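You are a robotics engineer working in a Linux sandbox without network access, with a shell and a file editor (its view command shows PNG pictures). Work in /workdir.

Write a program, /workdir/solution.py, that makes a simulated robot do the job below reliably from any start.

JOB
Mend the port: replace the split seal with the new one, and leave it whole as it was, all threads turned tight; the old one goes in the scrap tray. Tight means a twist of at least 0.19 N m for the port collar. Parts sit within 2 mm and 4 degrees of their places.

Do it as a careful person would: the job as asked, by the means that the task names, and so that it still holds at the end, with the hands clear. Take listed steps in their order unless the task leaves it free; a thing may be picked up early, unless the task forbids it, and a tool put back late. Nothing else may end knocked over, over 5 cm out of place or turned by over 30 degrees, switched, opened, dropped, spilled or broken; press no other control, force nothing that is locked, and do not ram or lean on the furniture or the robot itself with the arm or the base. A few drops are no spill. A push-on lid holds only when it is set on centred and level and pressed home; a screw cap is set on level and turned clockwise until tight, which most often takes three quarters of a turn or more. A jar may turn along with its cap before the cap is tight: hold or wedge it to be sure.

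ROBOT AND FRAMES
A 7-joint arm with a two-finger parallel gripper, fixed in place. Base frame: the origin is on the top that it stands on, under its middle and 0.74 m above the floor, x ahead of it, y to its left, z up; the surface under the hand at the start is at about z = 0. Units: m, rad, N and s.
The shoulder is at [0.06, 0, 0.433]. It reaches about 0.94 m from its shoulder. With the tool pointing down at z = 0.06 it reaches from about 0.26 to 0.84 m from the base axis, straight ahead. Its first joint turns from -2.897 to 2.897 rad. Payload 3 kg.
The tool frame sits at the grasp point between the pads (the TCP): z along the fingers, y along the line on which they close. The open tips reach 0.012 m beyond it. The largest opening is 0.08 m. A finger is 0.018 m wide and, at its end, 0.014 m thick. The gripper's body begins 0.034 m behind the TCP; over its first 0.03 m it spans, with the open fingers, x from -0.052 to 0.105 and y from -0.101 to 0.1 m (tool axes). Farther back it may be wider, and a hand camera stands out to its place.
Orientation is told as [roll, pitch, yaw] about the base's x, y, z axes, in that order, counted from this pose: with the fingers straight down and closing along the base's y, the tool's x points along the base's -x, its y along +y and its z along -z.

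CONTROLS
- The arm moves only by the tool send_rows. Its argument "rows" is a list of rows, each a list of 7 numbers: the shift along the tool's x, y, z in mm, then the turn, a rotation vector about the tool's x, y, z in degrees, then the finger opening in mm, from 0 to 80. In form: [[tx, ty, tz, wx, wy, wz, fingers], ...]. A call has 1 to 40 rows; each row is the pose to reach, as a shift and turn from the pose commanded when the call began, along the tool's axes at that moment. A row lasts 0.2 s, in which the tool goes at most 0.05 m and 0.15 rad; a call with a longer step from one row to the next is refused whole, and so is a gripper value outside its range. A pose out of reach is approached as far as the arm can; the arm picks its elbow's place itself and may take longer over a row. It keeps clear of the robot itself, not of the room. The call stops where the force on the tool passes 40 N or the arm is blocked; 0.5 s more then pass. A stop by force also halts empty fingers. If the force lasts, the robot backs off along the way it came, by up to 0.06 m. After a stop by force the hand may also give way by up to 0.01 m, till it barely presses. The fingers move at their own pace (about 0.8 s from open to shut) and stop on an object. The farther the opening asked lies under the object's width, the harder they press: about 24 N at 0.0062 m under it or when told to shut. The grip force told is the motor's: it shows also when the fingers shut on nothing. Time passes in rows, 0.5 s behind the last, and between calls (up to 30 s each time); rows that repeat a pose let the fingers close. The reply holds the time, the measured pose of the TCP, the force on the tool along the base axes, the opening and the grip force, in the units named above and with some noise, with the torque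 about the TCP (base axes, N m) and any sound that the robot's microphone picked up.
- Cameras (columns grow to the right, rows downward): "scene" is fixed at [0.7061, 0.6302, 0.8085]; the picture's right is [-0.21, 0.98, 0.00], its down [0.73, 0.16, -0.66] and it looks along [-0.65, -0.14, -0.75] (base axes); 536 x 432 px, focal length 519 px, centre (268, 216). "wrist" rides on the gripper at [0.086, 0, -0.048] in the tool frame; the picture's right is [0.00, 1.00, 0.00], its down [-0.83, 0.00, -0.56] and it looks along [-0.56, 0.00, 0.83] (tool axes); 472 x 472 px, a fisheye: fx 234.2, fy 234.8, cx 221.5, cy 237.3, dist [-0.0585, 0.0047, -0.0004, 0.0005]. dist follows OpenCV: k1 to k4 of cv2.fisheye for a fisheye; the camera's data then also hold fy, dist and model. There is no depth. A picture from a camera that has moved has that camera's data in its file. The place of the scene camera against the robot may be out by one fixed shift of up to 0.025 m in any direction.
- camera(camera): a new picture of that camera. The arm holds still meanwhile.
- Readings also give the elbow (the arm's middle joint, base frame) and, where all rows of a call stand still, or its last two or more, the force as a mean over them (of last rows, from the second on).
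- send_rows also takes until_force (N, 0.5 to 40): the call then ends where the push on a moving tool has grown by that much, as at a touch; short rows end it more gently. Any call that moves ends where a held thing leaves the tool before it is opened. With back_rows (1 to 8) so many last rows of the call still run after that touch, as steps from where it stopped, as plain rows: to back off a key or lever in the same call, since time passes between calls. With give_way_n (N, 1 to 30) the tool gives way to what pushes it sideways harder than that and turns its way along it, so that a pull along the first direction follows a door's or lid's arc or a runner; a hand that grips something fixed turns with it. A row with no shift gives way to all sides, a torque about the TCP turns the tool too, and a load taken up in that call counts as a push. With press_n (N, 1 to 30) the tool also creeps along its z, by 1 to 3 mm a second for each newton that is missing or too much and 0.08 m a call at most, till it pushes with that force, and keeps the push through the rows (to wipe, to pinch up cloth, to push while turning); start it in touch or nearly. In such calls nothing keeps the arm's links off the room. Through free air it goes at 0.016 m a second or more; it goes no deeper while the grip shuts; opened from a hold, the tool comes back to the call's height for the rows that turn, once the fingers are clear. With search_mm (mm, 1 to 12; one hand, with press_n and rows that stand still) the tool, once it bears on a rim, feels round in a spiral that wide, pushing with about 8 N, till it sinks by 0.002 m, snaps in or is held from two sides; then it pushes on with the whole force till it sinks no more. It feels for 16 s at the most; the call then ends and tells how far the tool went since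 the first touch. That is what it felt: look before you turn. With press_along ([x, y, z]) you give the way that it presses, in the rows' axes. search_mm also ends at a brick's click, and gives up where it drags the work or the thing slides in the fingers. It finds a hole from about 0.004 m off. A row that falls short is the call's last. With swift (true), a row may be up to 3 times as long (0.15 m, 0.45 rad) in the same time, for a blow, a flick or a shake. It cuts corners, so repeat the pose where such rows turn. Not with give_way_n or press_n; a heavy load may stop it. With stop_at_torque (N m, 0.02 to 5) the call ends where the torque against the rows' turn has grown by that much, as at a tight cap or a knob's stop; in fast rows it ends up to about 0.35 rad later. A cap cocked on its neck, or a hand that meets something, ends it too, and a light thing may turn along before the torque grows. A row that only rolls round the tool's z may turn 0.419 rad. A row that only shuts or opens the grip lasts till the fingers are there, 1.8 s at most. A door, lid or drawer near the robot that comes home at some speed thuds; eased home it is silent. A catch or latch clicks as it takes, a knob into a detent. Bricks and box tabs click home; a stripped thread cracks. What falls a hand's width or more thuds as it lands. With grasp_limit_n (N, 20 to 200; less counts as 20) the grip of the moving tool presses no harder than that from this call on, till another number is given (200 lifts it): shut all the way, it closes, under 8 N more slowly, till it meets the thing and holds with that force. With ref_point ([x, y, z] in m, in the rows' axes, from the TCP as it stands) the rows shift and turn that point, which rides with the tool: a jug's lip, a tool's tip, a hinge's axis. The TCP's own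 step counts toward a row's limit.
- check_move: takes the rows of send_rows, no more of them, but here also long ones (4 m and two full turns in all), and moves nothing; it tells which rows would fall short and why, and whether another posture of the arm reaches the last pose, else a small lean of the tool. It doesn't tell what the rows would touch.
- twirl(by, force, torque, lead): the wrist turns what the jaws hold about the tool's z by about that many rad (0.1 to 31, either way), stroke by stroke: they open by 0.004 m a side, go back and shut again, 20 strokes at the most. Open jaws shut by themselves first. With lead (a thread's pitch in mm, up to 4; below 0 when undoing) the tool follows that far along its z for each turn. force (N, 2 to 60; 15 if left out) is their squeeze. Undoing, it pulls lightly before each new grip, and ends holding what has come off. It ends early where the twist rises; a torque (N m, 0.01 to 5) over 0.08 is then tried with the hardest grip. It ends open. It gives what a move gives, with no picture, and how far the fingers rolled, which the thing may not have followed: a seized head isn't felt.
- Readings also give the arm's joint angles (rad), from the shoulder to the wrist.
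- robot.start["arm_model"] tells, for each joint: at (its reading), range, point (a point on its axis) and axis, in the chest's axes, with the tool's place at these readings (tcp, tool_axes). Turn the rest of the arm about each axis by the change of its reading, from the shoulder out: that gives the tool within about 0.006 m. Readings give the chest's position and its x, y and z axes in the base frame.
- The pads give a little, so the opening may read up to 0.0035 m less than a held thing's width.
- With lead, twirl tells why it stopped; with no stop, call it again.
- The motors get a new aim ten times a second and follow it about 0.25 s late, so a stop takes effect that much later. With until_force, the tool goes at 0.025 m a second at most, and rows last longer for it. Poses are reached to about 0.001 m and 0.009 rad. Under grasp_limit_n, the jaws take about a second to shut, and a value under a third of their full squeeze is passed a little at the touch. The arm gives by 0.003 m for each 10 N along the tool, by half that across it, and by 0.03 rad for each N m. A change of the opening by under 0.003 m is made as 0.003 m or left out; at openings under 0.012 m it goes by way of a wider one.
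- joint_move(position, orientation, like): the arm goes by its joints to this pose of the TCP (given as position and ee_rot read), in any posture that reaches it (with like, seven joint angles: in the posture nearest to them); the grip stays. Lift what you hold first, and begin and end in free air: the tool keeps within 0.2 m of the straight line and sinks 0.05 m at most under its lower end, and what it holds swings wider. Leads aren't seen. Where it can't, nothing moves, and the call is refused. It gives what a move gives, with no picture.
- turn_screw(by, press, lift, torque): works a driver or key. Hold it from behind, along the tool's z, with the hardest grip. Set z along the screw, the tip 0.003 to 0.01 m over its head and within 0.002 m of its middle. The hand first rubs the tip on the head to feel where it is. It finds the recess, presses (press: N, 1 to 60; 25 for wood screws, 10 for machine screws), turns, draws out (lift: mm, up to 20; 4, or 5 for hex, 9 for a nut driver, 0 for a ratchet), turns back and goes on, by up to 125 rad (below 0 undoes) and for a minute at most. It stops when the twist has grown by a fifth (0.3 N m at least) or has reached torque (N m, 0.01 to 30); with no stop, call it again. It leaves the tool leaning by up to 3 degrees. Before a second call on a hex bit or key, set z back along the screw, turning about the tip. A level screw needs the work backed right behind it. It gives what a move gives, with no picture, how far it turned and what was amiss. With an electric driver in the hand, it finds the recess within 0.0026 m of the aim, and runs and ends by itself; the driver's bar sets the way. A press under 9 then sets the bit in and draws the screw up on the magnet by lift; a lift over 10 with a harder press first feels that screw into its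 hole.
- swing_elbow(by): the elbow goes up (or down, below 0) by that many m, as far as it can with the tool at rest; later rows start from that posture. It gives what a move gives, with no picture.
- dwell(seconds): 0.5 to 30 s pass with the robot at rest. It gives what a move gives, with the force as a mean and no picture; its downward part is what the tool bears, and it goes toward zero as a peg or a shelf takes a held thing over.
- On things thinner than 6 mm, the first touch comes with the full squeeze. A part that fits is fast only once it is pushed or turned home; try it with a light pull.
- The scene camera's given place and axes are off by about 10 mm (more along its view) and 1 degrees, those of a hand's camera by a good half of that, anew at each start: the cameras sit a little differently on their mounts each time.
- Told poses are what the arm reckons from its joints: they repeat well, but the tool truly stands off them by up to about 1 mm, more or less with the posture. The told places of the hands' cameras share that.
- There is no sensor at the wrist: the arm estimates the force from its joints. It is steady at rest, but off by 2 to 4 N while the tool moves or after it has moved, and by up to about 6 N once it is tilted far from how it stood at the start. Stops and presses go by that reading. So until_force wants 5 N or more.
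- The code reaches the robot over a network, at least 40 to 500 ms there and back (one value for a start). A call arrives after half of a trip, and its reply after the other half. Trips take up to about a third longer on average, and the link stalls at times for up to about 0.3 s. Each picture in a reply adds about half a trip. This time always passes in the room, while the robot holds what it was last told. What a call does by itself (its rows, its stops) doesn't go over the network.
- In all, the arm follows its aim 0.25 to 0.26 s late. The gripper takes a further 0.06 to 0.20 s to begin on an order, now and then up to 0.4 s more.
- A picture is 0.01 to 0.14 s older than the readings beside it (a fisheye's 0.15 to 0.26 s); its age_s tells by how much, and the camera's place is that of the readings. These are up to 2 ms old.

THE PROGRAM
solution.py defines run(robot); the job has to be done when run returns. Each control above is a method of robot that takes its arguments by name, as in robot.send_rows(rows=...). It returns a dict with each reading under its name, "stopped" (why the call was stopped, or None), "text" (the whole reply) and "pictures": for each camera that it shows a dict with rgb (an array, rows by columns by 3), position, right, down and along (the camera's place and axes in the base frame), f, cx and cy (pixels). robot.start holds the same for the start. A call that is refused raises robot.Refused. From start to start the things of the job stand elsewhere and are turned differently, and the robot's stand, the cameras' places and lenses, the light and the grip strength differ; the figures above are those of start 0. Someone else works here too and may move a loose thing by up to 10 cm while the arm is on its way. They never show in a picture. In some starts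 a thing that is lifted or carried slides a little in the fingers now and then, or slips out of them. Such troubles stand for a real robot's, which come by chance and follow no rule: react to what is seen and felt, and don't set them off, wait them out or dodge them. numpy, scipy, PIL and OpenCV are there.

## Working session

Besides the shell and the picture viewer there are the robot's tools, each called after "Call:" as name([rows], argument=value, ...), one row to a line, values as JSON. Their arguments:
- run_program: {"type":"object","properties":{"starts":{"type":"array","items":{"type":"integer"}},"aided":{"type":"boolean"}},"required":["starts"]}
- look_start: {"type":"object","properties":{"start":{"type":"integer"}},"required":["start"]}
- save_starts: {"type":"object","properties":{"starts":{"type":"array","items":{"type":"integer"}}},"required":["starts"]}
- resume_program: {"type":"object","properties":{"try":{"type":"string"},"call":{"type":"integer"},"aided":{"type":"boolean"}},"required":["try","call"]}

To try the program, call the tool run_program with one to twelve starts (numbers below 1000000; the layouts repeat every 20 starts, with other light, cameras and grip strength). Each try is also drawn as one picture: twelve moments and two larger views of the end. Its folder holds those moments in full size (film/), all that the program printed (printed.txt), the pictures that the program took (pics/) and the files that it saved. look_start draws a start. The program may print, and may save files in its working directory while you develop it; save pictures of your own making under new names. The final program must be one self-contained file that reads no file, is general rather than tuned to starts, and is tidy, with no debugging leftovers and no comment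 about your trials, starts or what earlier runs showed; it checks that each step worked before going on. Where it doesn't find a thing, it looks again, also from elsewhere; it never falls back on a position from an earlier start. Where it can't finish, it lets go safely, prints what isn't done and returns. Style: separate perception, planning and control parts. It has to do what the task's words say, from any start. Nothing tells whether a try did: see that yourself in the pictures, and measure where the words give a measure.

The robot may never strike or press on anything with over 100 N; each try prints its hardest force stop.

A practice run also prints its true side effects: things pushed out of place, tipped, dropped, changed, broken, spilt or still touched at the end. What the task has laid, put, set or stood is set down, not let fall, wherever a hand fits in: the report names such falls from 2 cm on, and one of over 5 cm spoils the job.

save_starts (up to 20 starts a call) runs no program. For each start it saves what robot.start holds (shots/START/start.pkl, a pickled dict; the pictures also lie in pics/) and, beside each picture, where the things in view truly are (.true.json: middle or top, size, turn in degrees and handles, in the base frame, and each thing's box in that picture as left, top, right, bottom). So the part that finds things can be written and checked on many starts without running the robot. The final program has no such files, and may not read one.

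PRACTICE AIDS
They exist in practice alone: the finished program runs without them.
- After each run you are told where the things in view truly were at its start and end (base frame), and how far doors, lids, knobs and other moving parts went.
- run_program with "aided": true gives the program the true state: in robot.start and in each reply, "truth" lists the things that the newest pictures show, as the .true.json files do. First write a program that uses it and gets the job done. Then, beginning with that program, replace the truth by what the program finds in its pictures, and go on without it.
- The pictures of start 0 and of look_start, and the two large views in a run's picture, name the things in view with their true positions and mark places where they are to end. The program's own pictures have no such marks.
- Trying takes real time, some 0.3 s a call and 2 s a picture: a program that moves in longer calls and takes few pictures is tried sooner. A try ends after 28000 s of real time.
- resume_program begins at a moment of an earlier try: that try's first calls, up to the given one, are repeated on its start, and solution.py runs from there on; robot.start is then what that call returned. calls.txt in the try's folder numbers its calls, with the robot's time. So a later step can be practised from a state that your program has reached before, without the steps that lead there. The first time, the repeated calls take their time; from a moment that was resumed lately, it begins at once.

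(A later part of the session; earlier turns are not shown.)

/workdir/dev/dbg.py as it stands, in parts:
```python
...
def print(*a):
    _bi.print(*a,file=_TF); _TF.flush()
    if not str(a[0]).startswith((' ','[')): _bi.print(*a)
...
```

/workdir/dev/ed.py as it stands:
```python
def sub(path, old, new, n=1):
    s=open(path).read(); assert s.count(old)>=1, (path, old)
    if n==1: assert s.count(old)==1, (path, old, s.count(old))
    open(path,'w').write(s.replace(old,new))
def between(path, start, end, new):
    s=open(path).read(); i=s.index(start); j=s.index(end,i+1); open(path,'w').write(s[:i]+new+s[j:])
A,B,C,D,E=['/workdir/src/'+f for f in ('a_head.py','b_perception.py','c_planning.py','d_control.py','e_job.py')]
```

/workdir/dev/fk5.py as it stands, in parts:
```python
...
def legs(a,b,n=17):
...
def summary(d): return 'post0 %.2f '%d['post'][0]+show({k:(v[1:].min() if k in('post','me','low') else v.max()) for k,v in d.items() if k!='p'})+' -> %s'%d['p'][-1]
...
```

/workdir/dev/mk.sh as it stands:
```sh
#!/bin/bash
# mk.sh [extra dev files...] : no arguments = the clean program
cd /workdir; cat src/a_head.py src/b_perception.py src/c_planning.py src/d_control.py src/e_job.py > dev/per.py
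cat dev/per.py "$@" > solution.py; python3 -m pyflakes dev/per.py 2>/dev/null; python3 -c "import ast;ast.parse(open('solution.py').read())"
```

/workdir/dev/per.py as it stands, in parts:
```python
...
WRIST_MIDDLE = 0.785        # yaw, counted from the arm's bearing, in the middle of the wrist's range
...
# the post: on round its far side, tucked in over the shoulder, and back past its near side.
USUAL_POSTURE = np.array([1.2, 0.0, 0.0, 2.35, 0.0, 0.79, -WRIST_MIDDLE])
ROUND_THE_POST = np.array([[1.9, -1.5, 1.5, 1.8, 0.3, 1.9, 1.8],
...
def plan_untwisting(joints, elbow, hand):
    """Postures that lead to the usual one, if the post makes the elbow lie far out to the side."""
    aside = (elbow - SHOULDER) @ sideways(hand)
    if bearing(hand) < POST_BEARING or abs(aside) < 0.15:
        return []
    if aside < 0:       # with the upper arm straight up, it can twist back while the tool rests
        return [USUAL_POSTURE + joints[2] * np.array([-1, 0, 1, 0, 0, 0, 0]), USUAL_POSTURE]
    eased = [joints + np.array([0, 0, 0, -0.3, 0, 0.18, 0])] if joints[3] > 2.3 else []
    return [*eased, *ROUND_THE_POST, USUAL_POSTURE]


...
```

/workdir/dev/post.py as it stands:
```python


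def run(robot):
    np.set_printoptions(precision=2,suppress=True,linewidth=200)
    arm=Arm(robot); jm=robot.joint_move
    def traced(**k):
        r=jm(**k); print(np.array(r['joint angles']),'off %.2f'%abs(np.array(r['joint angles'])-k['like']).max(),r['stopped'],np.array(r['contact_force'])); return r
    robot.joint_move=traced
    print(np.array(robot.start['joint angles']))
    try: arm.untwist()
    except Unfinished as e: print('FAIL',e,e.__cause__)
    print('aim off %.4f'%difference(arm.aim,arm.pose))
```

Call:
run_program(starts=[217,2020,2237,2318,2311,2297])

```text
start 217: the program ran to its end; ended at 14 s after 4 calls; force stops 0; side effects: none; picture: runs/066_start217/film.png
truly, at the start (base frame, m): new seal middle [0.083, 0.39, 0.012], turned 71.0 degrees; port window middle [0.163, 0.573, 0.076], turned 45.0 degrees; silver pressure ring middle [0.163, 0.573, 0.085], turned 45.0 degrees; port collar middle [0.163, 0.573, 0.076], turned 45.0 degrees; scrap tray top [0.322, 0.697, 0.012], turned 45.0 degrees
truly, at the end (base frame, m): new seal middle [0.083, 0.39, 0.012], turned 71.0 degrees; port window middle [0.163, 0.573, 0.076], turned 45.0 degrees; silver pressure ring middle [0.163, 0.573, 0.085], turned 45.0 degrees; port collar middle [0.163, 0.573, 0.076], turned 45.0 degrees; scrap tray top [0.322, 0.697, 0.012], turned 45.0 degrees; teal dive housing middle [0.163, 0.573, 0.039], turned 45.0 degrees; housing repair board middle [0.159, 0.576, 0.008], turned 45.0 degrees; scrap tray middle [0.322, 0.697, 0.019], turned 45.0 degrees
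[ 0.21 -0.94  1.64  1.94  0.99  1.3   1.51]
[ 1.9  -1.49  1.51  1.8   0.29  1.9   1.81] off 0.01 None [ 1.6  3.  -0.7]
[ 2.4  -1.5   0.38  2.71  0.2  -0.2   0.19] off 0.10 None [ 2.5  3.9 -0.7]
[ 1.99 -1.5  -0.54  2.81  0.04 -0.2  -0.27] off 0.17 None [ 0.9  3.7 -0.3]
[ 1.22  0.   -0.02  2.35  0.    0.79 -0.79] off 0.02 None [-0.5  0.2  0.6]
aim off 0.0009

start 2020: the program ran to its end; ended at 12 s after 4 calls; force stops 0; side effects: none; picture: runs/066_start2020/film.png
truly, at the start (base frame, m): new seal middle [0.069, 0.367, 0.012], turned -167.0 degrees; port window middle [0.163, 0.573, 0.076], turned 45.0 degrees; port collar middle [0.163, 0.573, 0.076], turned 45.0 degrees; scrap tray top [0.214, 0.469, 0.012], turned 157.0 degrees
truly, at the end (base frame, m): new seal middle [0.069, 0.367, 0.012], turned -167.0 degrees; port window middle [0.163, 0.573, 0.076], turned 45.0 degrees; silver pressure ring middle [0.163, 0.573, 0.085], turned 45.0 degrees; port collar middle [0.163, 0.573, 0.076], turned 45.0 degrees; scrap tray top [0.214, 0.469, 0.012], turned 157.0 degrees; scrap tray middle [0.214, 0.469, 0.019], turned 157.0 degrees; teal dive housing middle [0.163, 0.573, 0.039], turned 45.0 degrees; housing repair board middle [0.159, 0.576, 0.008], turned 45.0 degrees
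[ 0.29 -0.89  1.68  2.08  0.99  1.18  1.5 ]
[ 1.9  -1.49  1.5   1.8   0.29  1.9   1.8 ] off 0.01 None [ 1.4  2.3 -0.6]
[ 2.4  -1.5   0.38  2.71  0.2  -0.2   0.18] off 0.10 None [-2.  -0.7  1. ]
[ 1.99 -1.5  -0.54  2.81  0.04 -0.2  -0.27] off 0.16 None [ 0.9  1.  -0.6]
[ 1.22 -0.   -0.02  2.35  0.    0.79 -0.79] off 0.02 None [-2.3 -0.1  1.4]
aim off 0.0006

start 2237: the program ran to its end; ended at 15 s after 5 calls; force stops 0; side effects: none; picture: runs/066_start2237/film.png
truly, at the start (base frame, m): new seal middle [0.083, 0.39, 0.012], turned 71.0 degrees; port window middle [0.163, 0.573, 0.076], turned 45.0 degrees; silver pressure ring middle [0.163, 0.573, 0.085], turned 45.0 degrees; port collar middle [0.163, 0.573, 0.076], turned 45.0 degrees; scrap tray top [0.322, 0.697, 0.012], turned 45.0 degrees; teal dive housing middle [0.163, 0.573, 0.039], turned 45.0 degrees; housing repair board middle [0.159, 0.576, 0.008], turned 45.0 degrees
truly, at the end (base frame, m): new seal middle [0.083, 0.39, 0.012], turned 71.0 degrees; port window middle [0.163, 0.573, 0.076], turned 45.0 degrees; silver pressure ring middle [0.163, 0.573, 0.085], turned 45.0 degrees; port collar middle [0.163, 0.573, 0.076], turned 45.0 degrees; scrap tray top [0.322, 0.697, 0.012], turned 45.0 degrees; teal dive housing middle [0.163, 0.573, 0.039], turned 45.0 degrees; housing repair board middle [0.159, 0.576, 0.008], turned 45.0 degrees; scrap tray middle [0.322, 0.697, 0.019], turned 45.0 degrees
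[ 0.83 -0.87  1.29  2.76  1.03  1.02  1.25]
[ 0.82 -0.88  1.29  2.46  1.03  1.21  1.26] off 0.01 None [ 0.1  1.2 -1. ]
[ 1.9  -1.51  1.5   1.8   0.3   1.9   1.79] off 0.01 None [ 0.5 -0.8 -1.9]
[ 2.39 -1.51  0.38  2.71  0.22 -0.19  0.17] off 0.08 None [1.8 2.  0.4]
[ 2.   -1.5  -0.54  2.81  0.04 -0.2  -0.28] off 0.16 None [ 1.5  1.1 -0.8]
[ 1.23  0.   -0.03  2.35  0.    0.79 -0.79] off 0.03 None [ 0.4  1.5 -1.7]
aim off 0.0006

start 2318: the program ran to its end; ended at 16 s after 5 calls; force stops 0; side effects: none; picture: runs/066_start2318/film.png
truly, at the start (base frame, m): new seal middle [0.058, 0.349, 0.012], turned -165.0 degrees; port window middle [0.127, 0.467, 0.076], turned 45.0 degrees; silver pressure ring middle [0.127, 0.467, 0.085], turned 45.0 degrees; port collar middle [0.127, 0.467, 0.076], turned 45.0 degrees; scrap tray top [0.286, 0.59, 0.012], turned 45.0 degrees; teal dive housing middle [0.127, 0.467, 0.039], turned 45.0 degrees; housing repair board middle [0.124, 0.47, 0.008], turned 45.0 degrees; housing port leaflet middle [-0.03, 0.676, 0.133], turned 48.0 degrees
truly, at the end (base frame, m): new seal middle [0.058, 0.349, 0.012], turned -165.0 degrees; port window middle [0.127, 0.467, 0.076], turned 45.0 degrees; silver pressure ring middle [0.127, 0.467, 0.085], turned 45.0 degrees; port collar middle [0.127, 0.467, 0.076], turned 45.0 degrees; scrap tray top [0.286, 0.59, 0.012], turned 45.0 degrees; teal dive housing middle [0.127, 0.467, 0.039], turned 45.0 degrees; scrap tray middle [0.286, 0.59, 0.019], turned 45.0 degrees; housing repair board middle [0.124, 0.47, 0.008], turned 45.0 degrees; housing port leaflet middle [-0.03, 0.676, 0.133], turned 48.0 degrees
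[ 0.92 -0.89  1.14  2.74  0.91  1.1   1.33]
[ 0.94 -0.86  1.13  2.44  0.89  1.26  1.34] off 0.02 None [ 0.6  0.2 -0.1]
[ 1.9  -1.5   1.5   1.8   0.3   1.9   1.79] off 0.01 None [2.4 0.3 2.8]
[ 2.39 -1.5   0.39  2.7   0.22 -0.2   0.17] off 0.08 None [-0.6  0.9  1.6]
[ 1.99 -1.5  -0.54  2.81  0.06 -0.2  -0.28] off 0.14 None [1.2 1.  2.5]
[ 1.21  0.   -0.01  2.35  0.    0.8  -0.78] off 0.01 None [0.6 0.1 2.3]
aim off 0.0010

start 2311: the program ran to its end; ended at 9 s after 2 calls; force stops 0; side effects: none; picture: runs/066_start2311/film.png
truly, at the start (base frame, m): new seal middle [0.022, 0.354, 0.012], turned 18.0 degrees; port window middle [0.163, 0.573, 0.076], turned 45.0 degrees; silver pressure ring middle [0.163, 0.573, 0.085], turned 45.0 degrees; port collar middle [0.163, 0.573, 0.076], turned 45.0 degrees; scrap tray top [0.322, 0.697, 0.012], turned 45.0 degrees
truly, at the end (base frame, m): new seal middle [0.022, 0.354, 0.012], turned 18.0 degrees; port window middle [0.163, 0.573, 0.076], turned 45.0 degrees; silver pressure ring middle [0.163, 0.573, 0.085], turned 45.0 degrees; port collar middle [0.163, 0.573, 0.076], turned 45.0 degrees; scrap tray top [0.322, 0.697, 0.012], turned 45.0 degrees; teal dive housing middle [0.163, 0.573, 0.039], turned 45.0 degrees; housing repair board middle [0.159, 0.576, 0.008], turned 45.0 degrees; scrap tray middle [0.322, 0.697, 0.019], turned 45.0 degrees
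[ 0.37  1.15  1.89  2.5  -1.07  1.42 -3.39]
[-0.59 -0.01  1.79  2.35  0.02  0.79 -0.8 ] off 0.10 None [-1.3 -0.3 -2.3]
[-0.59 -0.01  1.79  2.35  0.01  0.79 -0.79] off 1.79 None [-0.5 -0.5 -1.3]
aim off 0.0006

start 2297: the program ran to its end; ended at 8 s after 2 calls; force stops 0; side effects: none; picture: runs/066_start2297/film.png
truly, at the start (base frame, m): new seal middle [0.083, 0.39, 0.012], turned 71.0 degrees; port window middle [0.163, 0.573, 0.076], turned 45.0 degrees; silver pressure ring middle [0.163, 0.573, 0.085], turned 45.0 degrees; port collar middle [0.163, 0.573, 0.076], turned 45.0 degrees; scrap tray top [0.322, 0.697, 0.012], turned 45.0 degrees; housing port leaflet middle [0.001, 0.785, 0.133], turned 47.0 degrees; teal dive housing middle [0.163, 0.573, 0.039], turned 45.0 degrees
truly, at the end (base frame, m): new seal middle [0.083, 0.39, 0.012], turned 71.0 degrees; port window middle [0.163, 0.573, 0.076], turned 45.0 degrees; silver pressure ring middle [0.163, 0.573, 0.085], turned 45.0 degrees; port collar middle [0.163, 0.573, 0.076], turned 45.0 degrees; scrap tray top [0.322, 0.697, 0.012], turned 45.0 degrees; teal dive housing middle [0.163, 0.573, 0.039], turned 45.0 degrees; housing repair board middle [0.159, 0.576, 0.008], turned 45.0 degrees; scrap tray middle [0.322, 0.697, 0.019], turned 45.0 degrees
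[ 0.63  0.94  1.5   2.33 -1.11  1.11 -3.46]
[-0.22  0.01  1.42  2.35 -0.01  0.79 -0.78] off 0.08 None [-0.5  1.3  1.3]
[-0.22  0.01  1.42  2.35 -0.01  0.79 -0.78] off 1.42 None [-0.4  1.3  1.4]
aim off 0.0005
```

```bash
cd /workdir && PYTHONPATH=dev python3 - <<'E'
from ed import *
sub(C,'''    if aside < 0:       # with the upper arm straight up, it can twist back while the tool rests
        return [USUAL_POSTURE + joints[2] * np.array([-1, 0, 1, 0, 0, 0, 0]), USUAL_POSTURE]
''','''    if aside < 0:       # the upper arm first stands up, and then twists back as the first joint takes over
        return [USUAL_POSTURE + (0.3 - joints[2], 0, joints[2], 0, 0, 0, 0), USUAL_POSTURE]
''')
E
dev/mk.sh dev/post.py
```

```text
(no output)
```

Call:
run_program(starts=[2311,2378,70])

```text
start 2311: the program ran to its end; ended at 8 s after 2 calls; force stops 0; side effects: none; picture: runs/067_start2311/film.png
truly, at the start (base frame, m): new seal middle [0.022, 0.354, 0.012], turned 18.0 degrees; port window middle [0.163, 0.573, 0.076], turned 45.0 degrees; silver pressure ring middle [0.163, 0.573, 0.085], turned 45.0 degrees; port collar middle [0.163, 0.573, 0.076], turned 45.0 degrees; scrap tray top [0.322, 0.697, 0.012], turned 45.0 degrees
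truly, at the end (base frame, m): new seal middle [0.022, 0.354, 0.012], turned 18.0 degrees; port window middle [0.163, 0.573, 0.076], turned 45.0 degrees; silver pressure ring middle [0.163, 0.573, 0.085], turned 45.0 degrees; port collar middle [0.163, 0.573, 0.076], turned 45.0 degrees; scrap tray top [0.322, 0.697, 0.012], turned 45.0 degrees; teal dive housing middle [0.163, 0.573, 0.039], turned 45.0 degrees; housing repair board middle [0.159, 0.576, 0.008], turned 45.0 degrees; scrap tray middle [0.322, 0.697, 0.019], turned 45.0 degrees
[ 0.37  1.15  1.89  2.5  -1.07  1.42 -3.39]
[-0.27 -0.01  1.77  2.35  0.01  0.79 -0.79] off 0.13 None [-0.6 -0.9 -2.2]
[-0.32  0.02  1.52  2.35 -0.03  0.79 -0.77] off 1.52 None [-0.9 -0.5 -0.1]
aim off 0.0007

start 2378: the program ran to its end; ended at 8 s after 2 calls; force stops 0; side effects: none; picture: runs/067_start2378/film.png
truly, at the start (base frame, m): new seal middle [0.058, 0.349, 0.012], turned -165.0 degrees; port window middle [0.127, 0.467, 0.076], turned 45.0 degrees; silver pressure ring middle [0.127, 0.467, 0.085], turned 45.0 degrees; port collar middle [0.127, 0.467, 0.076], turned 45.0 degrees; scrap tray top [0.286, 0.59, 0.012], turned 45.0 degrees; teal dive housing middle [0.127, 0.467, 0.039], turned 45.0 degrees; housing port leaflet middle [-0.03, 0.676, 0.133], turned 48.0 degrees; housing repair board middle [0.124, 0.47, 0.008], turned 45.0 degrees
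truly, at the end (base frame, m): new seal middle [0.058, 0.349, 0.012], turned -165.0 degrees; port window middle [0.127, 0.467, 0.076], turned 45.0 degrees; silver pressure ring middle [0.127, 0.467, 0.085], turned 45.0 degrees; port collar middle [0.127, 0.467, 0.076], turned 45.0 degrees; scrap tray top [0.286, 0.59, 0.012], turned 45.0 degrees; teal dive housing middle [0.127, 0.467, 0.039], turned 45.0 degrees; scrap tray middle [0.286, 0.59, 0.019], turned 45.0 degrees; housing repair board middle [0.124, 0.47, 0.008], turned 45.0 degrees; housing port leaflet middle [-0.03, 0.676, 0.133], turned 48.0 degrees
[ 0.37  1.05  1.71  2.6  -1.17  1.2  -3.35]
[-0.12  0.    1.62  2.35  0.    0.79 -0.79] off 0.10 None [-0.1 -0.7  0.5]
[-0.24 -0.01  1.45  2.35  0.    0.79 -0.79] off 1.45 None [-0.7 -0.6  0.3]
aim off 0.0006

start 70: the program ran to its end; ended at 8 s after 2 calls; force stops 0; side effects: none; picture: runs/067_start70/film.png
truly, at the start (base frame, m): new seal middle [0.009, 0.336, 0.012], turned -180.0 degrees; port window middle [0.163, 0.431, 0.076], turned 45.0 degrees; silver pressure ring middle [0.163, 0.431, 0.085], turned 45.0 degrees; port collar middle [0.163, 0.431, 0.076], turned 45.0 degrees; scrap tray top [0.322, 0.555, 0.012], turned 45.0 degrees; housing port leaflet middle [-0.005, 0.662, 0.133], turned 48.0 degrees; teal dive housing middle [0.163, 0.431, 0.039], turned 45.0 degrees; housing repair board middle [0.159, 0.435, 0.008], turned 45.0 degrees
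truly, at the end (base frame, m): new seal middle [0.009, 0.336, 0.012], turned -180.0 degrees; port window middle [0.163, 0.431, 0.076], turned 45.0 degrees; silver pressure ring middle [0.163, 0.431, 0.085], turned 45.0 degrees; port collar middle [0.163, 0.431, 0.076], turned 45.0 degrees; scrap tray top [0.322, 0.555, 0.012], turned 45.0 degrees; teal dive housing middle [0.163, 0.431, 0.039], turned 45.0 degrees; scrap tray middle [0.322, 0.555, 0.019], turned 45.0 degrees; housing repair board middle [0.159, 0.435, 0.008], turned 45.0 degrees; housing port leaflet middle [-0.005, 0.662, 0.133], turned 48.0 degrees
[ 0.64  0.92  1.48  2.32 -1.11  1.09 -3.47]
[ 0.06  0.01  1.44  2.35 -0.01  0.79 -0.78] off 0.04 None [-1.5  0.1  0.8]
[-0.06 -0.    1.26  2.35  0.01  0.79 -0.79] off 1.26 None [-1.9  1.6  1.2]
aim off 0.0009
```

```bash
cd /workdir && PYTHONPATH=dev python3 - <<'E'
from ed import *
sub(C,"USUAL_POSTURE + (0.3 - joints[2], 0, joints[2], 0, 0, 0, 0)","USUAL_POSTURE + (-joints[2], 0.2, joints[2], -0.2, 0, 0, 0)")
sub(C,"np.array([1.2, 0.0, 0.0, 2.35, 0.0, 0.79, -WRIST_MIDDLE])","np.array([1.2, -0.2, 0.0, 2.55, 0.0, 0.79, -WRIST_MIDDLE])")
E
cat > /tmp/g.py <<'E'
import sys; sys.path.insert(0,'dev')
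from opt import *
U=np.array([1.2,-0.2,0,2.55,0,0.79,-0.785])
print(summary(legs(np.array([2.0,-1.5,-0.5,2.8,0.2,-0.2,-0.4]),U)))
for t in (1.9,1.4): print(summary(legs(U+(-t,0.2,t,-0.2,0,0,0),U)))
E
python3 /tmp/g.py; dev/mk.sh dev/post.py
```

```text
post0 0.18 post 0.15 me 0.14 wall 0.23 wallhi 0.21 low 0.33 top 0.88 far 0.53 dev 0.12 sink 0.00 tilt 1.95 -> [0.22 0.41 0.34]
post0 0.17 post 0.15 me 0.22 wall 0.24 wallhi 0.18 low 0.30 top 0.88 far 0.59 dev 0.02 sink 0.02 tilt 0.09 -> [0.22 0.41 0.34]
post0 0.17 post 0.15 me 0.22 wall 0.24 wallhi 0.18 low 0.31 top 0.88 far 0.59 dev 0.01 sink 0.01 tilt 0.07 -> [0.22 0.41 0.34]
```

Call:
run_program(starts=[2311,70])

```text
start 2311: the program ran to its end; ended at 8 s after 2 calls; force stops 0; side effects: none; picture: runs/068_start2311/film.png
truly, at the start (base frame, m): new seal middle [0.022, 0.354, 0.012], turned 18.0 degrees; port window middle [0.163, 0.573, 0.076], turned 45.0 degrees; silver pressure ring middle [0.163, 0.573, 0.085], turned 45.0 degrees; port collar middle [0.163, 0.573, 0.076], turned 45.0 degrees; scrap tray top [0.322, 0.697, 0.012], turned 45.0 degrees
truly, at the end (base frame, m): new seal middle [0.022, 0.354, 0.012], turned 18.0 degrees; port window middle [0.163, 0.573, 0.076], turned 45.0 degrees; silver pressure ring middle [0.163, 0.573, 0.085], turned 45.0 degrees; port collar middle [0.163, 0.573, 0.076], turned 45.0 degrees; scrap tray top [0.322, 0.697, 0.012], turned 45.0 degrees; teal dive housing middle [0.163, 0.573, 0.039], turned 45.0 degrees; housing repair board middle [0.159, 0.576, 0.008], turned 45.0 degrees; scrap tray middle [0.322, 0.697, 0.019], turned 45.0 degrees
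[ 0.37  1.15  1.89  2.5  -1.07  1.42 -3.39]
[-0.59 -0.01  1.79  2.35  0.02  0.79 -0.8 ] off 0.10 None [-1.3 -0.3 -2.3]
[ 1.17 -0.2   0.03  2.55  0.01  0.79 -0.79] off 0.03 None [ 0.4 -1.  -0.5]
aim off 0.0007

start 70: the program ran to its end; ended at 8 s after 2 calls; force stops 0; side effects: none; picture: runs/068_start70/film.png
truly, at the start (base frame, m): new seal middle [0.009, 0.336, 0.012], turned -180.0 degrees; port window middle [0.163, 0.431, 0.076], turned 45.0 degrees; silver pressure ring middle [0.163, 0.431, 0.085], turned 45.0 degrees; port collar middle [0.163, 0.431, 0.076], turned 45.0 degrees; scrap tray top [0.322, 0.555, 0.012], turned 45.0 degrees; housing port leaflet middle [-0.005, 0.662, 0.133], turned 48.0 degrees; teal dive housing middle [0.163, 0.431, 0.039], turned 45.0 degrees; housing repair board middle [0.159, 0.435, 0.008], turned 45.0 degrees
truly, at the end (base frame, m): new seal middle [0.009, 0.336, 0.012], turned -180.0 degrees; port window middle [0.163, 0.431, 0.076], turned 45.0 degrees; silver pressure ring middle [0.163, 0.431, 0.085], turned 45.0 degrees; port collar middle [0.163, 0.431, 0.076], turned 45.0 degrees; scrap tray top [0.322, 0.555, 0.012], turned 45.0 degrees; teal dive housing middle [0.163, 0.431, 0.039], turned 45.0 degrees; housing repair board middle [0.159, 0.435, 0.008], turned 45.0 degrees; scrap tray middle [0.322, 0.555, 0.019], turned 45.0 degrees; housing port leaflet middle [-0.005, 0.662, 0.133], turned 48.0 degrees
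[ 0.64  0.92  1.48  2.32 -1.11  1.09 -3.47]
[-0.18  0.01  1.38  2.35 -0.01  0.79 -0.78] off 0.09 None [-0.9  0.6  1.6]
[ 1.17 -0.2   0.03  2.55  0.    0.79 -0.79] off 0.03 None [-0.3  1.4  1.2]
aim off 0.0006
```

```bash
cd /workdir
cat dev/dbg.py | head -60; rm -rf dev/src_v5; cp -r src dev/src_v5; dev/mk.sh dev/dbg.py
```

```text
# ---------------- development harness (not part of the final program) ----------------
import pickle as _pk, functools as _ft, traceback as _tb
np.set_printoptions(precision=1,suppress=True,linewidth=200)
import builtins as _bi
_TF=open('trace.txt','w')
def print(*a):
    _bi.print(*a,file=_TF); _TF.flush()
    if not str(a[0]).startswith((' ','[')): _bi.print(*a)
_LOG=[]; _T={}; _CTX=[]; _N=[0,0]; _LAST=[None]
_NAMES={'pressure ring':'silver pressure ring'}
class _Rob:
    def __init__(s,r): s._r=r; s.start=r.start; s.Refused=r.Refused; s._note('start',{},r.start)
    def _note(s,n,k,r):
        for t in r.get('truth',[]):
            if 'centre' in t: _T[t['name']]=t
        if 'position' in r: _LAST[0]=r
        if r.get('pictures'): _N[1]+=1
        _LOG.append(('/'.join(_CTX),dict(r,call=n,args=k)))
        if r.get('stopped') and 'changed by' not in r['stopped'] or 'heard' in r.get('text',''):
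            print('      !',_N[0],r.get('stopped'),[l for l in r['text'].split('\n') if 'heard' in l],np.array(r.get('position',[0]))*1e3)
    def __getattr__(s,n):
        def f(**k):
            r=getattr(s._r,n)(**k); _N[0]+=1; s._note(n,k,r); return r
        return f
def _fmt(x):
    if isinstance(x,Part): return x.name
    if isinstance(x,Spot): return '%s t%.1f'%(x.centre*1e3,np.degrees(tilt(x.axis)))
    if isinstance(x,Fit): return '%s e%.2f c%.2f'%(_fmt(x.spot),x.edge,x.colour)
    if isinstance(x,Pose): return '%s y%.2f l%.0f'%(x.position*1e3,yaw_and_lean(x)[0],np.degrees(norm(yaw_and_lean(x)[1])))
    if isinstance(x,Grasp): return _fmt(x.pose)+' o%.0f'%(x.grip.opening*1e3)
    if isinstance(x,(float,np.floating)): return '%.4f'%x
    if isinstance(x,(bool,np.bool_,int,type(None))): return str(x)
    if type(x) is tuple: return ' '.join(_fmt(v) for v in x)
    if isinstance(x,np.ndarray): return str(x*1e3)
    return ''
def _trace(owner,name):
    f=getattr(owner,name) if isinstance(owner,type) else owner[name]
    @_ft.wraps(f)
    def g(*a,**k):
        part=next((x for x in a if isinstance(x,Part)),None); _CTX.append(name+(':'+part.name if part else ''))
        try: r=f(*a,**k); o=_fmt(r); return r
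        except BaseException as e: o='EXC %r'%e; raise
        finally:
            _CTX.pop(); t=_T.get(_NAMES.get(part.name,part.name)) if part else None
            print('%s[c%d p%d] %s %s -> %s %s'%('  '*len(_CTX),_N[0],_N[1]-1,name,part.name if part else '',o,'| T %s t%s'%(np.array(t['centre'])*1e3,t.get('tilt')) if t else ''))
    setattr(owner,name,g) if isinstance(owner,type) else owner.__setitem__(name,g)
for _n in 'get_bearings check_housing line_up lay_aside scrap fit find search inspect find_tray tops_the_port feel_top take lifts_off lay put_on_port make_fast try_twist get_free make_room'.split():
    if hasattr(Job,_n): _trace(Job,_n)
for _n in 'came_along plan_scrap calibrate fit_loose fit_level plan_grasp plan_nudge plan_set_aside'.split(): _trace(globals(),_n)
_trace(Arm,'feel')
_gf=Job.get_free; _SB=[0]; _CAP=[12]
def _capped(self):
    _SB[0]+=1
    if _SB[0]==_CAP[0]: raise RuntimeError('too many setbacks')
    return _gf(self)
Job.get_free=_capped
_run=run
def run(robot):
```

Call:
run_program(starts=[217,2020,2237,2318,2311,2198,2400,2378,2297,2158,2460,2478])

```text
start 217: the program ran to its end; ended at 889 s after 542 calls; force stops 0; side effects: none; picture: runs/069_start217/film.png
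truly, at the start (base frame, m): new seal middle [0.083, 0.39, 0.012], turned 71.0 degrees; port window middle [0.163, 0.573, 0.076], turned 45.0 degrees; silver pressure ring middle [0.163, 0.573, 0.085], turned 45.0 degrees; port collar middle [0.163, 0.573, 0.076], turned 45.0 degrees; scrap tray top [0.322, 0.697, 0.012], turned 45.0 degrees
truly, at the end (base frame, m): port window middle [0.162, 0.573, 0.076], turned -151.0 degrees; silver pressure ring middle [0.162, 0.573, 0.085], turned 74.0 degrees; port collar middle [0.162, 0.573, 0.076], turned -58.0 degrees; split seal middle [0.321, 0.697, 0.016], turned -155.0 degrees; scrap tray top [0.322, 0.697, 0.012], turned 45.0 degrees; scrap tray middle [0.322, 0.697, 0.019], turned 45.0 degrees; teal dive housing middle [0.162, 0.573, 0.039], turned 44.0 degrees; housing repair board middle [0.159, 0.576, 0.008], turned 45.0 degrees; housing port leaflet middle [0.001, 0.785, 0.133], turned 47.0 degrees
The port is mended.
setbacks 0

start 2020: the program ran to its end; ended at 758 s after 560 calls; force stops 0; side effects: none; picture: runs/069_start2020/film.png
truly, at the start (base frame, m): new seal middle [0.069, 0.367, 0.012], turned -167.0 degrees; port window middle [0.163, 0.573, 0.076], turned 45.0 degrees; port collar middle [0.163, 0.573, 0.076], turned 45.0 degrees; scrap tray top [0.214, 0.469, 0.012], turned 157.0 degrees
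truly, at the end (base frame, m): new seal middle [0.163, 0.573, 0.068], turned -20.0 degrees; port window middle [0.163, 0.573, 0.076], turned -166.0 degrees; silver pressure ring middle [0.163, 0.574, 0.085], turned -151.0 degrees; port collar middle [0.162, 0.573, 0.076], turned 15.0 degrees; split seal middle [0.214, 0.469, 0.016], turned 63.0 degrees; scrap tray top [0.214, 0.469, 0.012], turned 157.0 degrees; teal dive housing middle [0.162, 0.573, 0.039], turned 44.0 degrees; scrap tray middle [0.214, 0.469, 0.019], turned 157.0 degrees; housing repair board middle [0.159, 0.576, 0.008], turned 45.0 degrees; housing port leaflet middle [0.002, 0.816, 0.133], turned 46.0 degrees
The port is mended.
setbacks 0

start 2237: the program ran to its end; ended at 853 s after 531 calls; force stops 0; side effects: none; picture: runs/069_start2237/film.png
truly, at the start (base frame, m): new seal middle [0.083, 0.39, 0.012], turned 71.0 degrees; port window middle [0.163, 0.573, 0.076], turned 45.0 degrees; silver pressure ring middle [0.163, 0.573, 0.085], turned 45.0 degrees; port collar middle [0.163, 0.573, 0.076], turned 45.0 degrees; scrap tray top [0.322, 0.697, 0.012], turned 45.0 degrees; teal dive housing middle [0.163, 0.573, 0.039], turned 45.0 degrees; housing repair board middle [0.159, 0.576, 0.008], turned 45.0 degrees
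truly, at the end (base frame, m): port window middle [0.162, 0.574, 0.076], turned -149.0 degrees; silver pressure ring middle [0.162, 0.574, 0.085], turned 76.0 degrees; port collar middle [0.163, 0.573, 0.076], turned -59.0 degrees; split seal middle [0.321, 0.697, 0.016], turned -153.0 degrees; scrap tray top [0.322, 0.697, 0.012], turned 45.0 degrees; scrap tray middle [0.322, 0.697, 0.019], turned 45.0 degrees; teal dive housing middle [0.163, 0.573, 0.039], turned 44.0 degrees; housing repair board middle [0.159, 0.576, 0.008], turned 45.0 degrees; housing port leaflet middle [0.001, 0.785, 0.133], turned 47.0 degrees
The port is mended.
setbacks 0

start 2318: the program ran to its end; ended at 966 s after 559 calls; force stops 0; side effects: none; picture: runs/069_start2318/film.png
truly, at the start (base frame, m): new seal middle [0.058, 0.349, 0.012], turned -165.0 degrees; port window middle [0.127, 0.467, 0.076], turned 45.0 degrees; silver pressure ring middle [0.127, 0.467, 0.085], turned 45.0 degrees; port collar middle [0.127, 0.467, 0.076], turned 45.0 degrees; scrap tray top [0.286, 0.59, 0.012], turned 45.0 degrees; teal dive housing middle [0.127, 0.467, 0.039], turned 45.0 degrees; housing repair board middle [0.124, 0.47, 0.008], turned 45.0 degrees; housing port leaflet middle [-0.03, 0.676, 0.133], turned 48.0 degrees
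truly, at the end (base frame, m): port window middle [0.128, 0.467, 0.076], turned -105.0 degrees; silver pressure ring middle [0.128, 0.467, 0.085], turned -32.0 degrees; port collar middle [0.127, 0.467, 0.076], turned -1.0 degrees; split seal middle [0.287, 0.59, 0.016], turned 45.0 degrees; scrap tray top [0.286, 0.591, 0.012], turned 45.0 degrees; scrap tray middle [0.286, 0.591, 0.019], turned 45.0 degrees; teal dive housing middle [0.127, 0.467, 0.039], turned 44.0 degrees; housing repair board middle [0.124, 0.47, 0.008], turned 45.0 degrees; housing port leaflet middle [-0.03, 0.676, 0.133], turned 48.0 degrees
The port is mended.
setbacks 0

start 2311: the program ran to its end; ended at 1134 s after 733 calls; force stops 0; side effects: none; picture: runs/069_start2311/film.png
truly, at the start (base frame, m): new seal middle [0.022, 0.354, 0.012], turned 18.0 degrees; port window middle [0.163, 0.573, 0.076], turned 45.0 degrees; silver pressure ring middle [0.163, 0.573, 0.085], turned 45.0 degrees; port collar middle [0.163, 0.573, 0.076], turned 45.0 degrees; scrap tray top [0.322, 0.697, 0.012], turned 45.0 degrees
truly, at the end (base frame, m): port window middle [0.162, 0.572, 0.076], turned -120.0 degrees; silver pressure ring middle [0.162, 0.573, 0.085], turned -106.0 degrees; port collar middle [0.162, 0.573, 0.076], turned -36.0 degrees; split seal middle [0.321, 0.697, 0.016], turned 164.0 degrees; scrap tray top [0.322, 0.697, 0.012], turned 45.0 degrees; teal dive housing middle [0.162, 0.573, 0.039], turned 44.0 degrees; scrap tray middle [0.322, 0.697, 0.019], turned 45.0 degrees; housing repair board middle [0.159, 0.576, 0.008], turned 45.0 degrees; housing port leaflet middle [-0.024, 0.745, 0.133], turned 43.0 degrees
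Trying again: the part slipped out of the fingers.
Trying again: the part slipped out of the fingers.
Trying again: the part slipped out of the fingers.
The port is mended.
setbacks 3

start 2198: the program ran to its end; ended at 1045 s after 721 calls; force stops 0; side effects: none; picture: runs/069_start2198/film.png
truly, at the start (base frame, m): new seal middle [0.058, 0.349, 0.012], turned -165.0 degrees; port window middle [0.127, 0.467, 0.076], turned 45.0 degrees; silver pressure ring middle [0.127, 0.467, 0.085], turned 45.0 degrees; port collar middle [0.127, 0.467, 0.076], turned 45.0 degrees; scrap tray top [0.286, 0.59, 0.012], turned 45.0 degrees; housing port leaflet middle [-0.03, 0.676, 0.133], turned 48.0 degrees
truly, at the end (base frame, m): port window middle [0.127, 0.467, 0.076], turned -149.0 degrees; silver pressure ring middle [0.127, 0.466, 0.085], turned 75.0 degrees; port collar middle [0.127, 0.467, 0.076], turned -62.0 degrees; split seal middle [0.286, 0.59, 0.016], turned -155.0 degrees; scrap tray top [0.286, 0.591, 0.012], turned 45.0 degrees; teal dive housing middle [0.127, 0.467, 0.039], turned 44.0 degrees; scrap tray middle [0.286, 0.591, 0.019], turned 45.0 degrees; housing repair board middle [0.124, 0.47, 0.008], turned 45.0 degrees; housing port leaflet middle [-0.03, 0.676, 0.133], turned 48.0 degrees
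The port is mended.
setbacks 0

start 2400: the program ran to its end; ended at 819 s after 596 calls; force stops 0; side effects: none; picture: runs/069_start2400/film.png
truly, at the start (base frame, m): new seal middle [0.069, 0.367, 0.012], turned -167.0 degrees; port window middle [0.163, 0.573, 0.076], turned 45.0 degrees; silver pressure ring middle [0.163, 0.573, 0.085], turned 45.0 degrees; port collar middle [0.163, 0.573, 0.076], turned 45.0 degrees; scrap tray top [0.214, 0.469, 0.012], turned 157.0 degrees
truly, at the end (base frame, m): new seal middle [0.162, 0.573, 0.068], turned -21.0 degrees; port window middle [0.162, 0.574, 0.076], turned -167.0 degrees; silver pressure ring middle [0.162, 0.574, 0.085], turned -152.0 degrees; port collar middle [0.163, 0.573, 0.076], turned 16.0 degrees; split seal middle [0.214, 0.47, 0.016], turned 66.0 degrees; scrap tray top [0.214, 0.469, 0.012], turned 157.0 degrees; teal dive housing middle [0.163, 0.573, 0.039], turned 44.0 degrees; scrap tray middle [0.214, 0.469, 0.019], turned 157.0 degrees; housing repair board middle [0.159, 0.576, 0.008], turned 45.0 degrees; housing port leaflet middle [0.002, 0.816, 0.133], turned 46.0 degrees
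The port is mended.
setbacks 0

start 2378: the program ran to its end; ended at 764 s after 569 calls; force stops 0; side effects: none; picture: runs/069_start2378/film.png
truly, at the start (base frame, m): new seal middle [0.058, 0.349, 0.012], turned -165.0 degrees; port window middle [0.127, 0.467, 0.076], turned 45.0 degrees; silver pressure ring middle [0.127, 0.467, 0.085], turned 45.0 degrees; port collar middle [0.127, 0.467, 0.076], turned 45.0 degrees; scrap tray top [0.286, 0.59, 0.012], turned 45.0 degrees; teal dive housing middle [0.127, 0.467, 0.039], turned 45.0 degrees; housing port leaflet middle [-0.03, 0.676, 0.133], turned 48.0 degrees; housing repair board middle [0.124, 0.47, 0.008], turned 45.0 degrees
truly, at the end (base frame, m): port window middle [0.127, 0.467, 0.076], turned -122.0 degrees; silver pressure ring middle [0.127, 0.467, 0.085], turned -31.0 degrees; port collar middle [0.127, 0.467, 0.076], turned 15.0 degrees; split seal middle [0.287, 0.591, 0.016], turned 46.0 degrees; scrap tray top [0.286, 0.591, 0.012], turned 45.0 degrees; scrap tray middle [0.286, 0.591, 0.019], turned 45.0 degrees; teal dive housing middle [0.127, 0.467, 0.039], turned 44.0 degrees; housing repair board middle [0.124, 0.47, 0.008], turned 45.0 degrees; housing port leaflet middle [-0.03, 0.676, 0.133], turned 48.0 degrees
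The port is mended.
setbacks 0

start 2297: the program ran to its end; ended at 787 s after 541 calls; force stops 0; side effects: none; picture: runs/069_start2297/film.png
truly, at the start (base frame, m): new seal middle [0.083, 0.39, 0.012], turned 71.0 degrees; port window middle [0.163, 0.573, 0.076], turned 45.0 degrees; silver pressure ring middle [0.163, 0.573, 0.085], turned 45.0 degrees; port collar middle [0.163, 0.573, 0.076], turned 45.0 degrees; scrap tray top [0.322, 0.697, 0.012], turned 45.0 degrees; housing port leaflet middle [0.001, 0.785, 0.133], turned 47.0 degrees; teal dive housing middle [0.163, 0.573, 0.039], turned 45.0 degrees
truly, at the end (base frame, m): port window middle [0.164, 0.574, 0.076], turned -152.0 degrees; silver pressure ring middle [0.164, 0.574, 0.085], turned 74.0 degrees; port collar middle [0.163, 0.573, 0.076], turned -57.0 degrees; split seal middle [0.322, 0.697, 0.016], turned -146.0 degrees; scrap tray top [0.322, 0.697, 0.012], turned 45.0 degrees; scrap tray middle [0.322, 0.697, 0.019], turned 45.0 degrees; teal dive housing middle [0.163, 0.573, 0.039], turned 44.0 degrees; housing repair board middle [0.159, 0.576, 0.008], turned 45.0 degrees; housing port leaflet middle [0.001, 0.785, 0.133], turned 47.0 degrees
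The port is mended.
setbacks 0

start 2158: the program ran to its end; ended at 856 s after 569 calls; force stops 0; side effects: none; picture: runs/069_start2158/film.png
truly, at the start (base frame, m): new seal middle [0.058, 0.349, 0.012], turned -165.0 degrees; port window middle [0.127, 0.467, 0.076], turned 45.0 degrees; silver pressure ring middle [0.127, 0.467, 0.085], turned 45.0 degrees; port collar middle [0.127, 0.467, 0.076], turned 45.0 degrees; scrap tray top [0.286, 0.59, 0.012], turned 45.0 degrees; teal dive housing middle [0.127, 0.467, 0.039], turned 45.0 degrees; housing port leaflet middle [-0.03, 0.676, 0.133], turned 48.0 degrees; housing repair board middle [0.124, 0.47, 0.008], turned 45.0 degrees
truly, at the end (base frame, m): port window middle [0.127, 0.466, 0.076], turned -122.0 degrees; silver pressure ring middle [0.127, 0.466, 0.085], turned -16.0 degrees; port collar middle [0.127, 0.467, 0.076], turned 16.0 degrees; split seal middle [0.286, 0.591, 0.016], turned 44.0 degrees; scrap tray top [0.286, 0.591, 0.012], turned 45.0 degrees; teal dive housing middle [0.127, 0.467, 0.039], turned 44.0 degrees; scrap tray middle [0.286, 0.591, 0.019], turned 45.0 degrees; housing repair board middle [0.124, 0.47, 0.008], turned 45.0 degrees; housing port leaflet middle [-0.03, 0.676, 0.133], turned 48.0 degrees
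The port is mended.
setbacks 0

start 2460: the program ran to its end; ended at 1005 s after 611 calls; force stops 0; side effects: none; picture: runs/069_start2460/film.png
truly, at the start (base frame, m): new seal middle [0.069, 0.367, 0.012], turned -167.0 degrees; port window middle [0.163, 0.573, 0.076], turned 45.0 degrees; port collar middle [0.163, 0.573, 0.076], turned 45.0 degrees; scrap tray top [0.214, 0.469, 0.012], turned 157.0 degrees; teal dive housing middle [0.163, 0.573, 0.039], turned 45.0 degrees; housing repair board middle [0.159, 0.576, 0.008], turned 45.0 degrees; scrap tray middle [0.214, 0.469, 0.019], turned 157.0 degrees
truly, at the end (base frame, m): new seal middle [0.163, 0.573, 0.068], turned -16.0 degrees; port window middle [0.162, 0.574, 0.076], turned -151.0 degrees; silver pressure ring middle [0.162, 0.573, 0.085], turned -152.0 degrees; port collar middle [0.163, 0.573, 0.076], turned 19.0 degrees; split seal middle [0.214, 0.47, 0.016], turned 50.0 degrees; scrap tray top [0.214, 0.469, 0.012], turned 157.0 degrees; teal dive housing middle [0.163, 0.573, 0.039], turned 44.0 degrees; scrap tray middle [0.214, 0.469, 0.019], turned 157.0 degrees; housing repair board middle [0.159, 0.577, 0.008], turned 45.0 degrees; housing port leaflet middle [0.002, 0.816, 0.133], turned 46.0 degrees
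The port is mended.
setbacks 0

start 2478: the program ran to its end; ended at 814 s after 617 calls; force stops 0; side effects: none; picture: runs/069_start2478/film.png
truly, at the start (base frame, m): new seal middle [0.058, 0.349, 0.012], turned -165.0 degrees; port window middle [0.127, 0.467, 0.076], turned 45.0 degrees; silver pressure ring middle [0.127, 0.467, 0.085], turned 45.0 degrees; port collar middle [0.127, 0.467, 0.076], turned 45.0 degrees; scrap tray top [0.286, 0.59, 0.012], turned 45.0 degrees; teal dive housing middle [0.127, 0.467, 0.039], turned 45.0 degrees; housing repair board middle [0.124, 0.47, 0.008], turned 45.0 degrees; housing port leaflet middle [-0.03, 0.676, 0.133], turned 48.0 degrees
truly, at the end (base frame, m): port window middle [0.127, 0.467, 0.076], turned -122.0 degrees; silver pressure ring middle [0.128, 0.467, 0.085], turned -32.0 degrees; port collar middle [0.127, 0.467, 0.076], turned 17.0 degrees; split seal middle [0.287, 0.591, 0.016], turned 46.0 degrees; scrap tray top [0.286, 0.591, 0.012], turned 45.0 degrees; teal dive housing middle [0.127, 0.467, 0.039], turned 44.0 degrees; scrap tray middle [0.286, 0.591, 0.019], turned 45.0 degrees; housing repair board middle [0.124, 0.47, 0.008], turned 45.0 degrees; housing port leaflet middle [-0.03, 0.676, 0.133], turned 48.0 degrees
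The port is mended.
setbacks 0
```

```bash
cd /workdir; grep -v "^      " runs/069_start2198/trace.txt | grep -E "^(  )?\[" | cut -c1-130 | head -70
```

```text
  [c62 p12] calibrate  -> [  2.   -2.3  -6.9 -17.6  -4.   -9. ] [127.4 465.8  75.5] 0.1611 
  [c72 p12] feel_top port collar -> 0.0000 
  [c81 p13] find_tray  -> None 
  [c113 p18] find new seal -> [-39.3 332.8  12. ] t0.0 
[c113 p18] get_bearings  -> True 
  [c133 p20] find port collar -> [127.8 466.   75.5] t0.0 
  [c184 p22] take port collar -> None 
  [c184 p22] plan_set_aside  -> [ 40.3 391.   35.3] y3.14 l0 
  [c195 p22] lay  -> None 
[c195 p22] lay_aside port collar -> False 
  [c203 p24] find port collar -> [ 40.2 391.   25.5] t0.0 
[c203 p24] lay_aside port collar -> True 
  [c225 p26] find pressure ring -> [127.5 465.1  85. ] t0.0 
  [c239 p26] take pressure ring -> None 
  [c239 p26] plan_set_aside  -> [203.2 541.5  21.3] y-2.36 l0 
  [c252 p26] lay  -> None 
[c252 p26] lay_aside pressure ring -> False 
  [c260 p28] find pressure ring -> [202.6 541.2  12. ] t0.0 
[c260 p28] lay_aside pressure ring -> True 
  [c269 p30] find port window -> [127.8 465.4  76.5] t0.0 
  [c274 p30] take port window -> None 
  [c274 p30] plan_set_aside  -> [252.7 478.4  24.5] y0.79 l0 
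  [c280 p30] lay  -> None 
[c280 p30] lay_aside port window -> False 
  [c288 p32] find port window -> [253.7 479.   15.5] t0.0 
[c288 p32] lay_aside port window -> True 
  [c296 p34] find split seal -> [127.5 465.3  68. ] t0.0 
  [c308 p36] take split seal -> None 
  [c314 p37] find_tray  -> None 
  [c314 p37] plan_scrap  -> [286.1 572.9  29.5] y3.14 l0 
  [c324 p39] lay  -> None 
[c324 p39] scrap  -> False 
  [c332 p41] find split seal -> [285.8 589.5  16. ] t0.0 
  [c336 p42] find_tray  -> None 
[c336 p42] scrap  -> True 
  [c344 p44] find new seal -> [-39.5 332.9  12. ] t0.0 
  [c350 p44] take new seal -> None 
  [c355 p45] tops_the_port bare neck -> False 
  [c355 p45] plan_set_aside  -> [ 88.2 345.3  23.2] y2.09 l0 
  [c367 p47] lay  -> None 
[c367 p47] fit new seal -> -1 
  [c375 p49] find new seal -> [102.4 353.4  12. ] t0.0 
  [c381 p49] take new seal -> None 
  [c387 p50] tops_the_port bare neck -> False 
  [c387 p50] plan_set_aside  -> [117.  332.3  23. ] y-2.09 l0 
  [c397 p52] lay  -> None 
[c397 p52] fit new seal -> -1 
  [c405 p54] find new seal -> [102.1 340.5  12. ] t0.0 
  [c411 p54] take new seal -> None 
  [c415 p55] tops_the_port bare neck -> True 
  [c427 p58] put_on_port bare neck -> True 
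[c427 p58] fit new seal -> 0 
  [c437 p60] find new seal -> [127.  465.3  68. ] t0.0 
  [c451 p60] make_fast new seal -> True 
[c451 p60] fit new seal -> 1 
  [c463 p62] find port window -> [253.3 479.2  15.5] t0.0 
  [c469 p62] take port window -> None 
  [c479 p63] tops_the_port new seal -> True 
  [c491 p64] put_on_port new seal -> True 
[c491 p64] fit port window -> 0 
  [c499 p66] find port window -> [126.4 465.5  76.5] t0.0 
  [c504 p66] make_fast port window -> True 
[c504 p66] fit port window -> 1 
  [c513 p68] find pressure ring -> [203.2 541.3  12. ] t0.0 
  [c519 p68] take pressure ring -> None 
  [c524 p69] tops_the_port port window -> True 
  [c532 p70] put_on_port port window -> True 
[c532 p70] fit pressure ring -> 0 
  [c542 p72] find pressure ring -> [126.7 465.1  85. ] t0.0 
  [c565 p72] make_fast pressure ring -> True 
```

```bash
cd /workdir && grep -n "!\|Trying" runs/069_start2311/trace.txt | cut -c1-220 | head -20; cat dev/hard.py | head -30; python3 dev/hard.py 'runs/069_*' | tail -15
```

```text
30:      ! 127 stopped in row 8: the held thing left the tool; the commanded pose is now the measured one [] [161.8 572.5 127. ]
33:Trying again: the part slipped out of the fingers.
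78:      ! 218 stopped in row 1: the held thing left the tool; the commanded pose is now the measured one [] [161.2 572.4 108.5]
81:Trying again: the part slipped out of the fingers.
144:      ! 347 stopped in row 11: the held thing left the tool; the commanded pose is now the measured one [] [131.2 458.1  60.7]
147:Trying again: the part slipped out of the fingers.
229:      ! 558 stopped in row 11: the torque grew by the amount asked; the commanded pose is now the measured one [] [161.9 572.9  88.5]
231:      ! 603 stopped in row 14: the torque grew by the amount asked; the commanded pose is now the measured one [] [162.  572.2  87.1]
233:      ! 640 stopped in row 9: the torque grew by the amount asked; the commanded pose is now the measured one [] [162.2 572.1  87.3]
235:      ! 681 stopped in row 18: the torque grew by the amount asked; the commanded pose is now the measured one [] [162.5 571.9  86.9]
# hard.py GLOB : hard force stops
import glob,pickle,sys,numpy as np
np.set_printoptions(precision=1,suppress=True,linewidth=200)
for d in sorted(glob.glob('runs/'+sys.argv[1])):
    try: L=pickle.load(open(d+'/log.pkl','rb'))
    except Exception: continue
    for i,(tag,r) in enumerate(L):
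        s=r.get('stopped') or ''
        if s and not any(w in s for w in ('changed by','torque grew','left the tool')):
            a=dict(r['args']); rows=a.pop('rows',[[0]])
            print(d[5:],i,tag[-55:],'|',s[:60],a,len(rows),np.array(rows[-1]),np.array(r['position'])*1e3)
```

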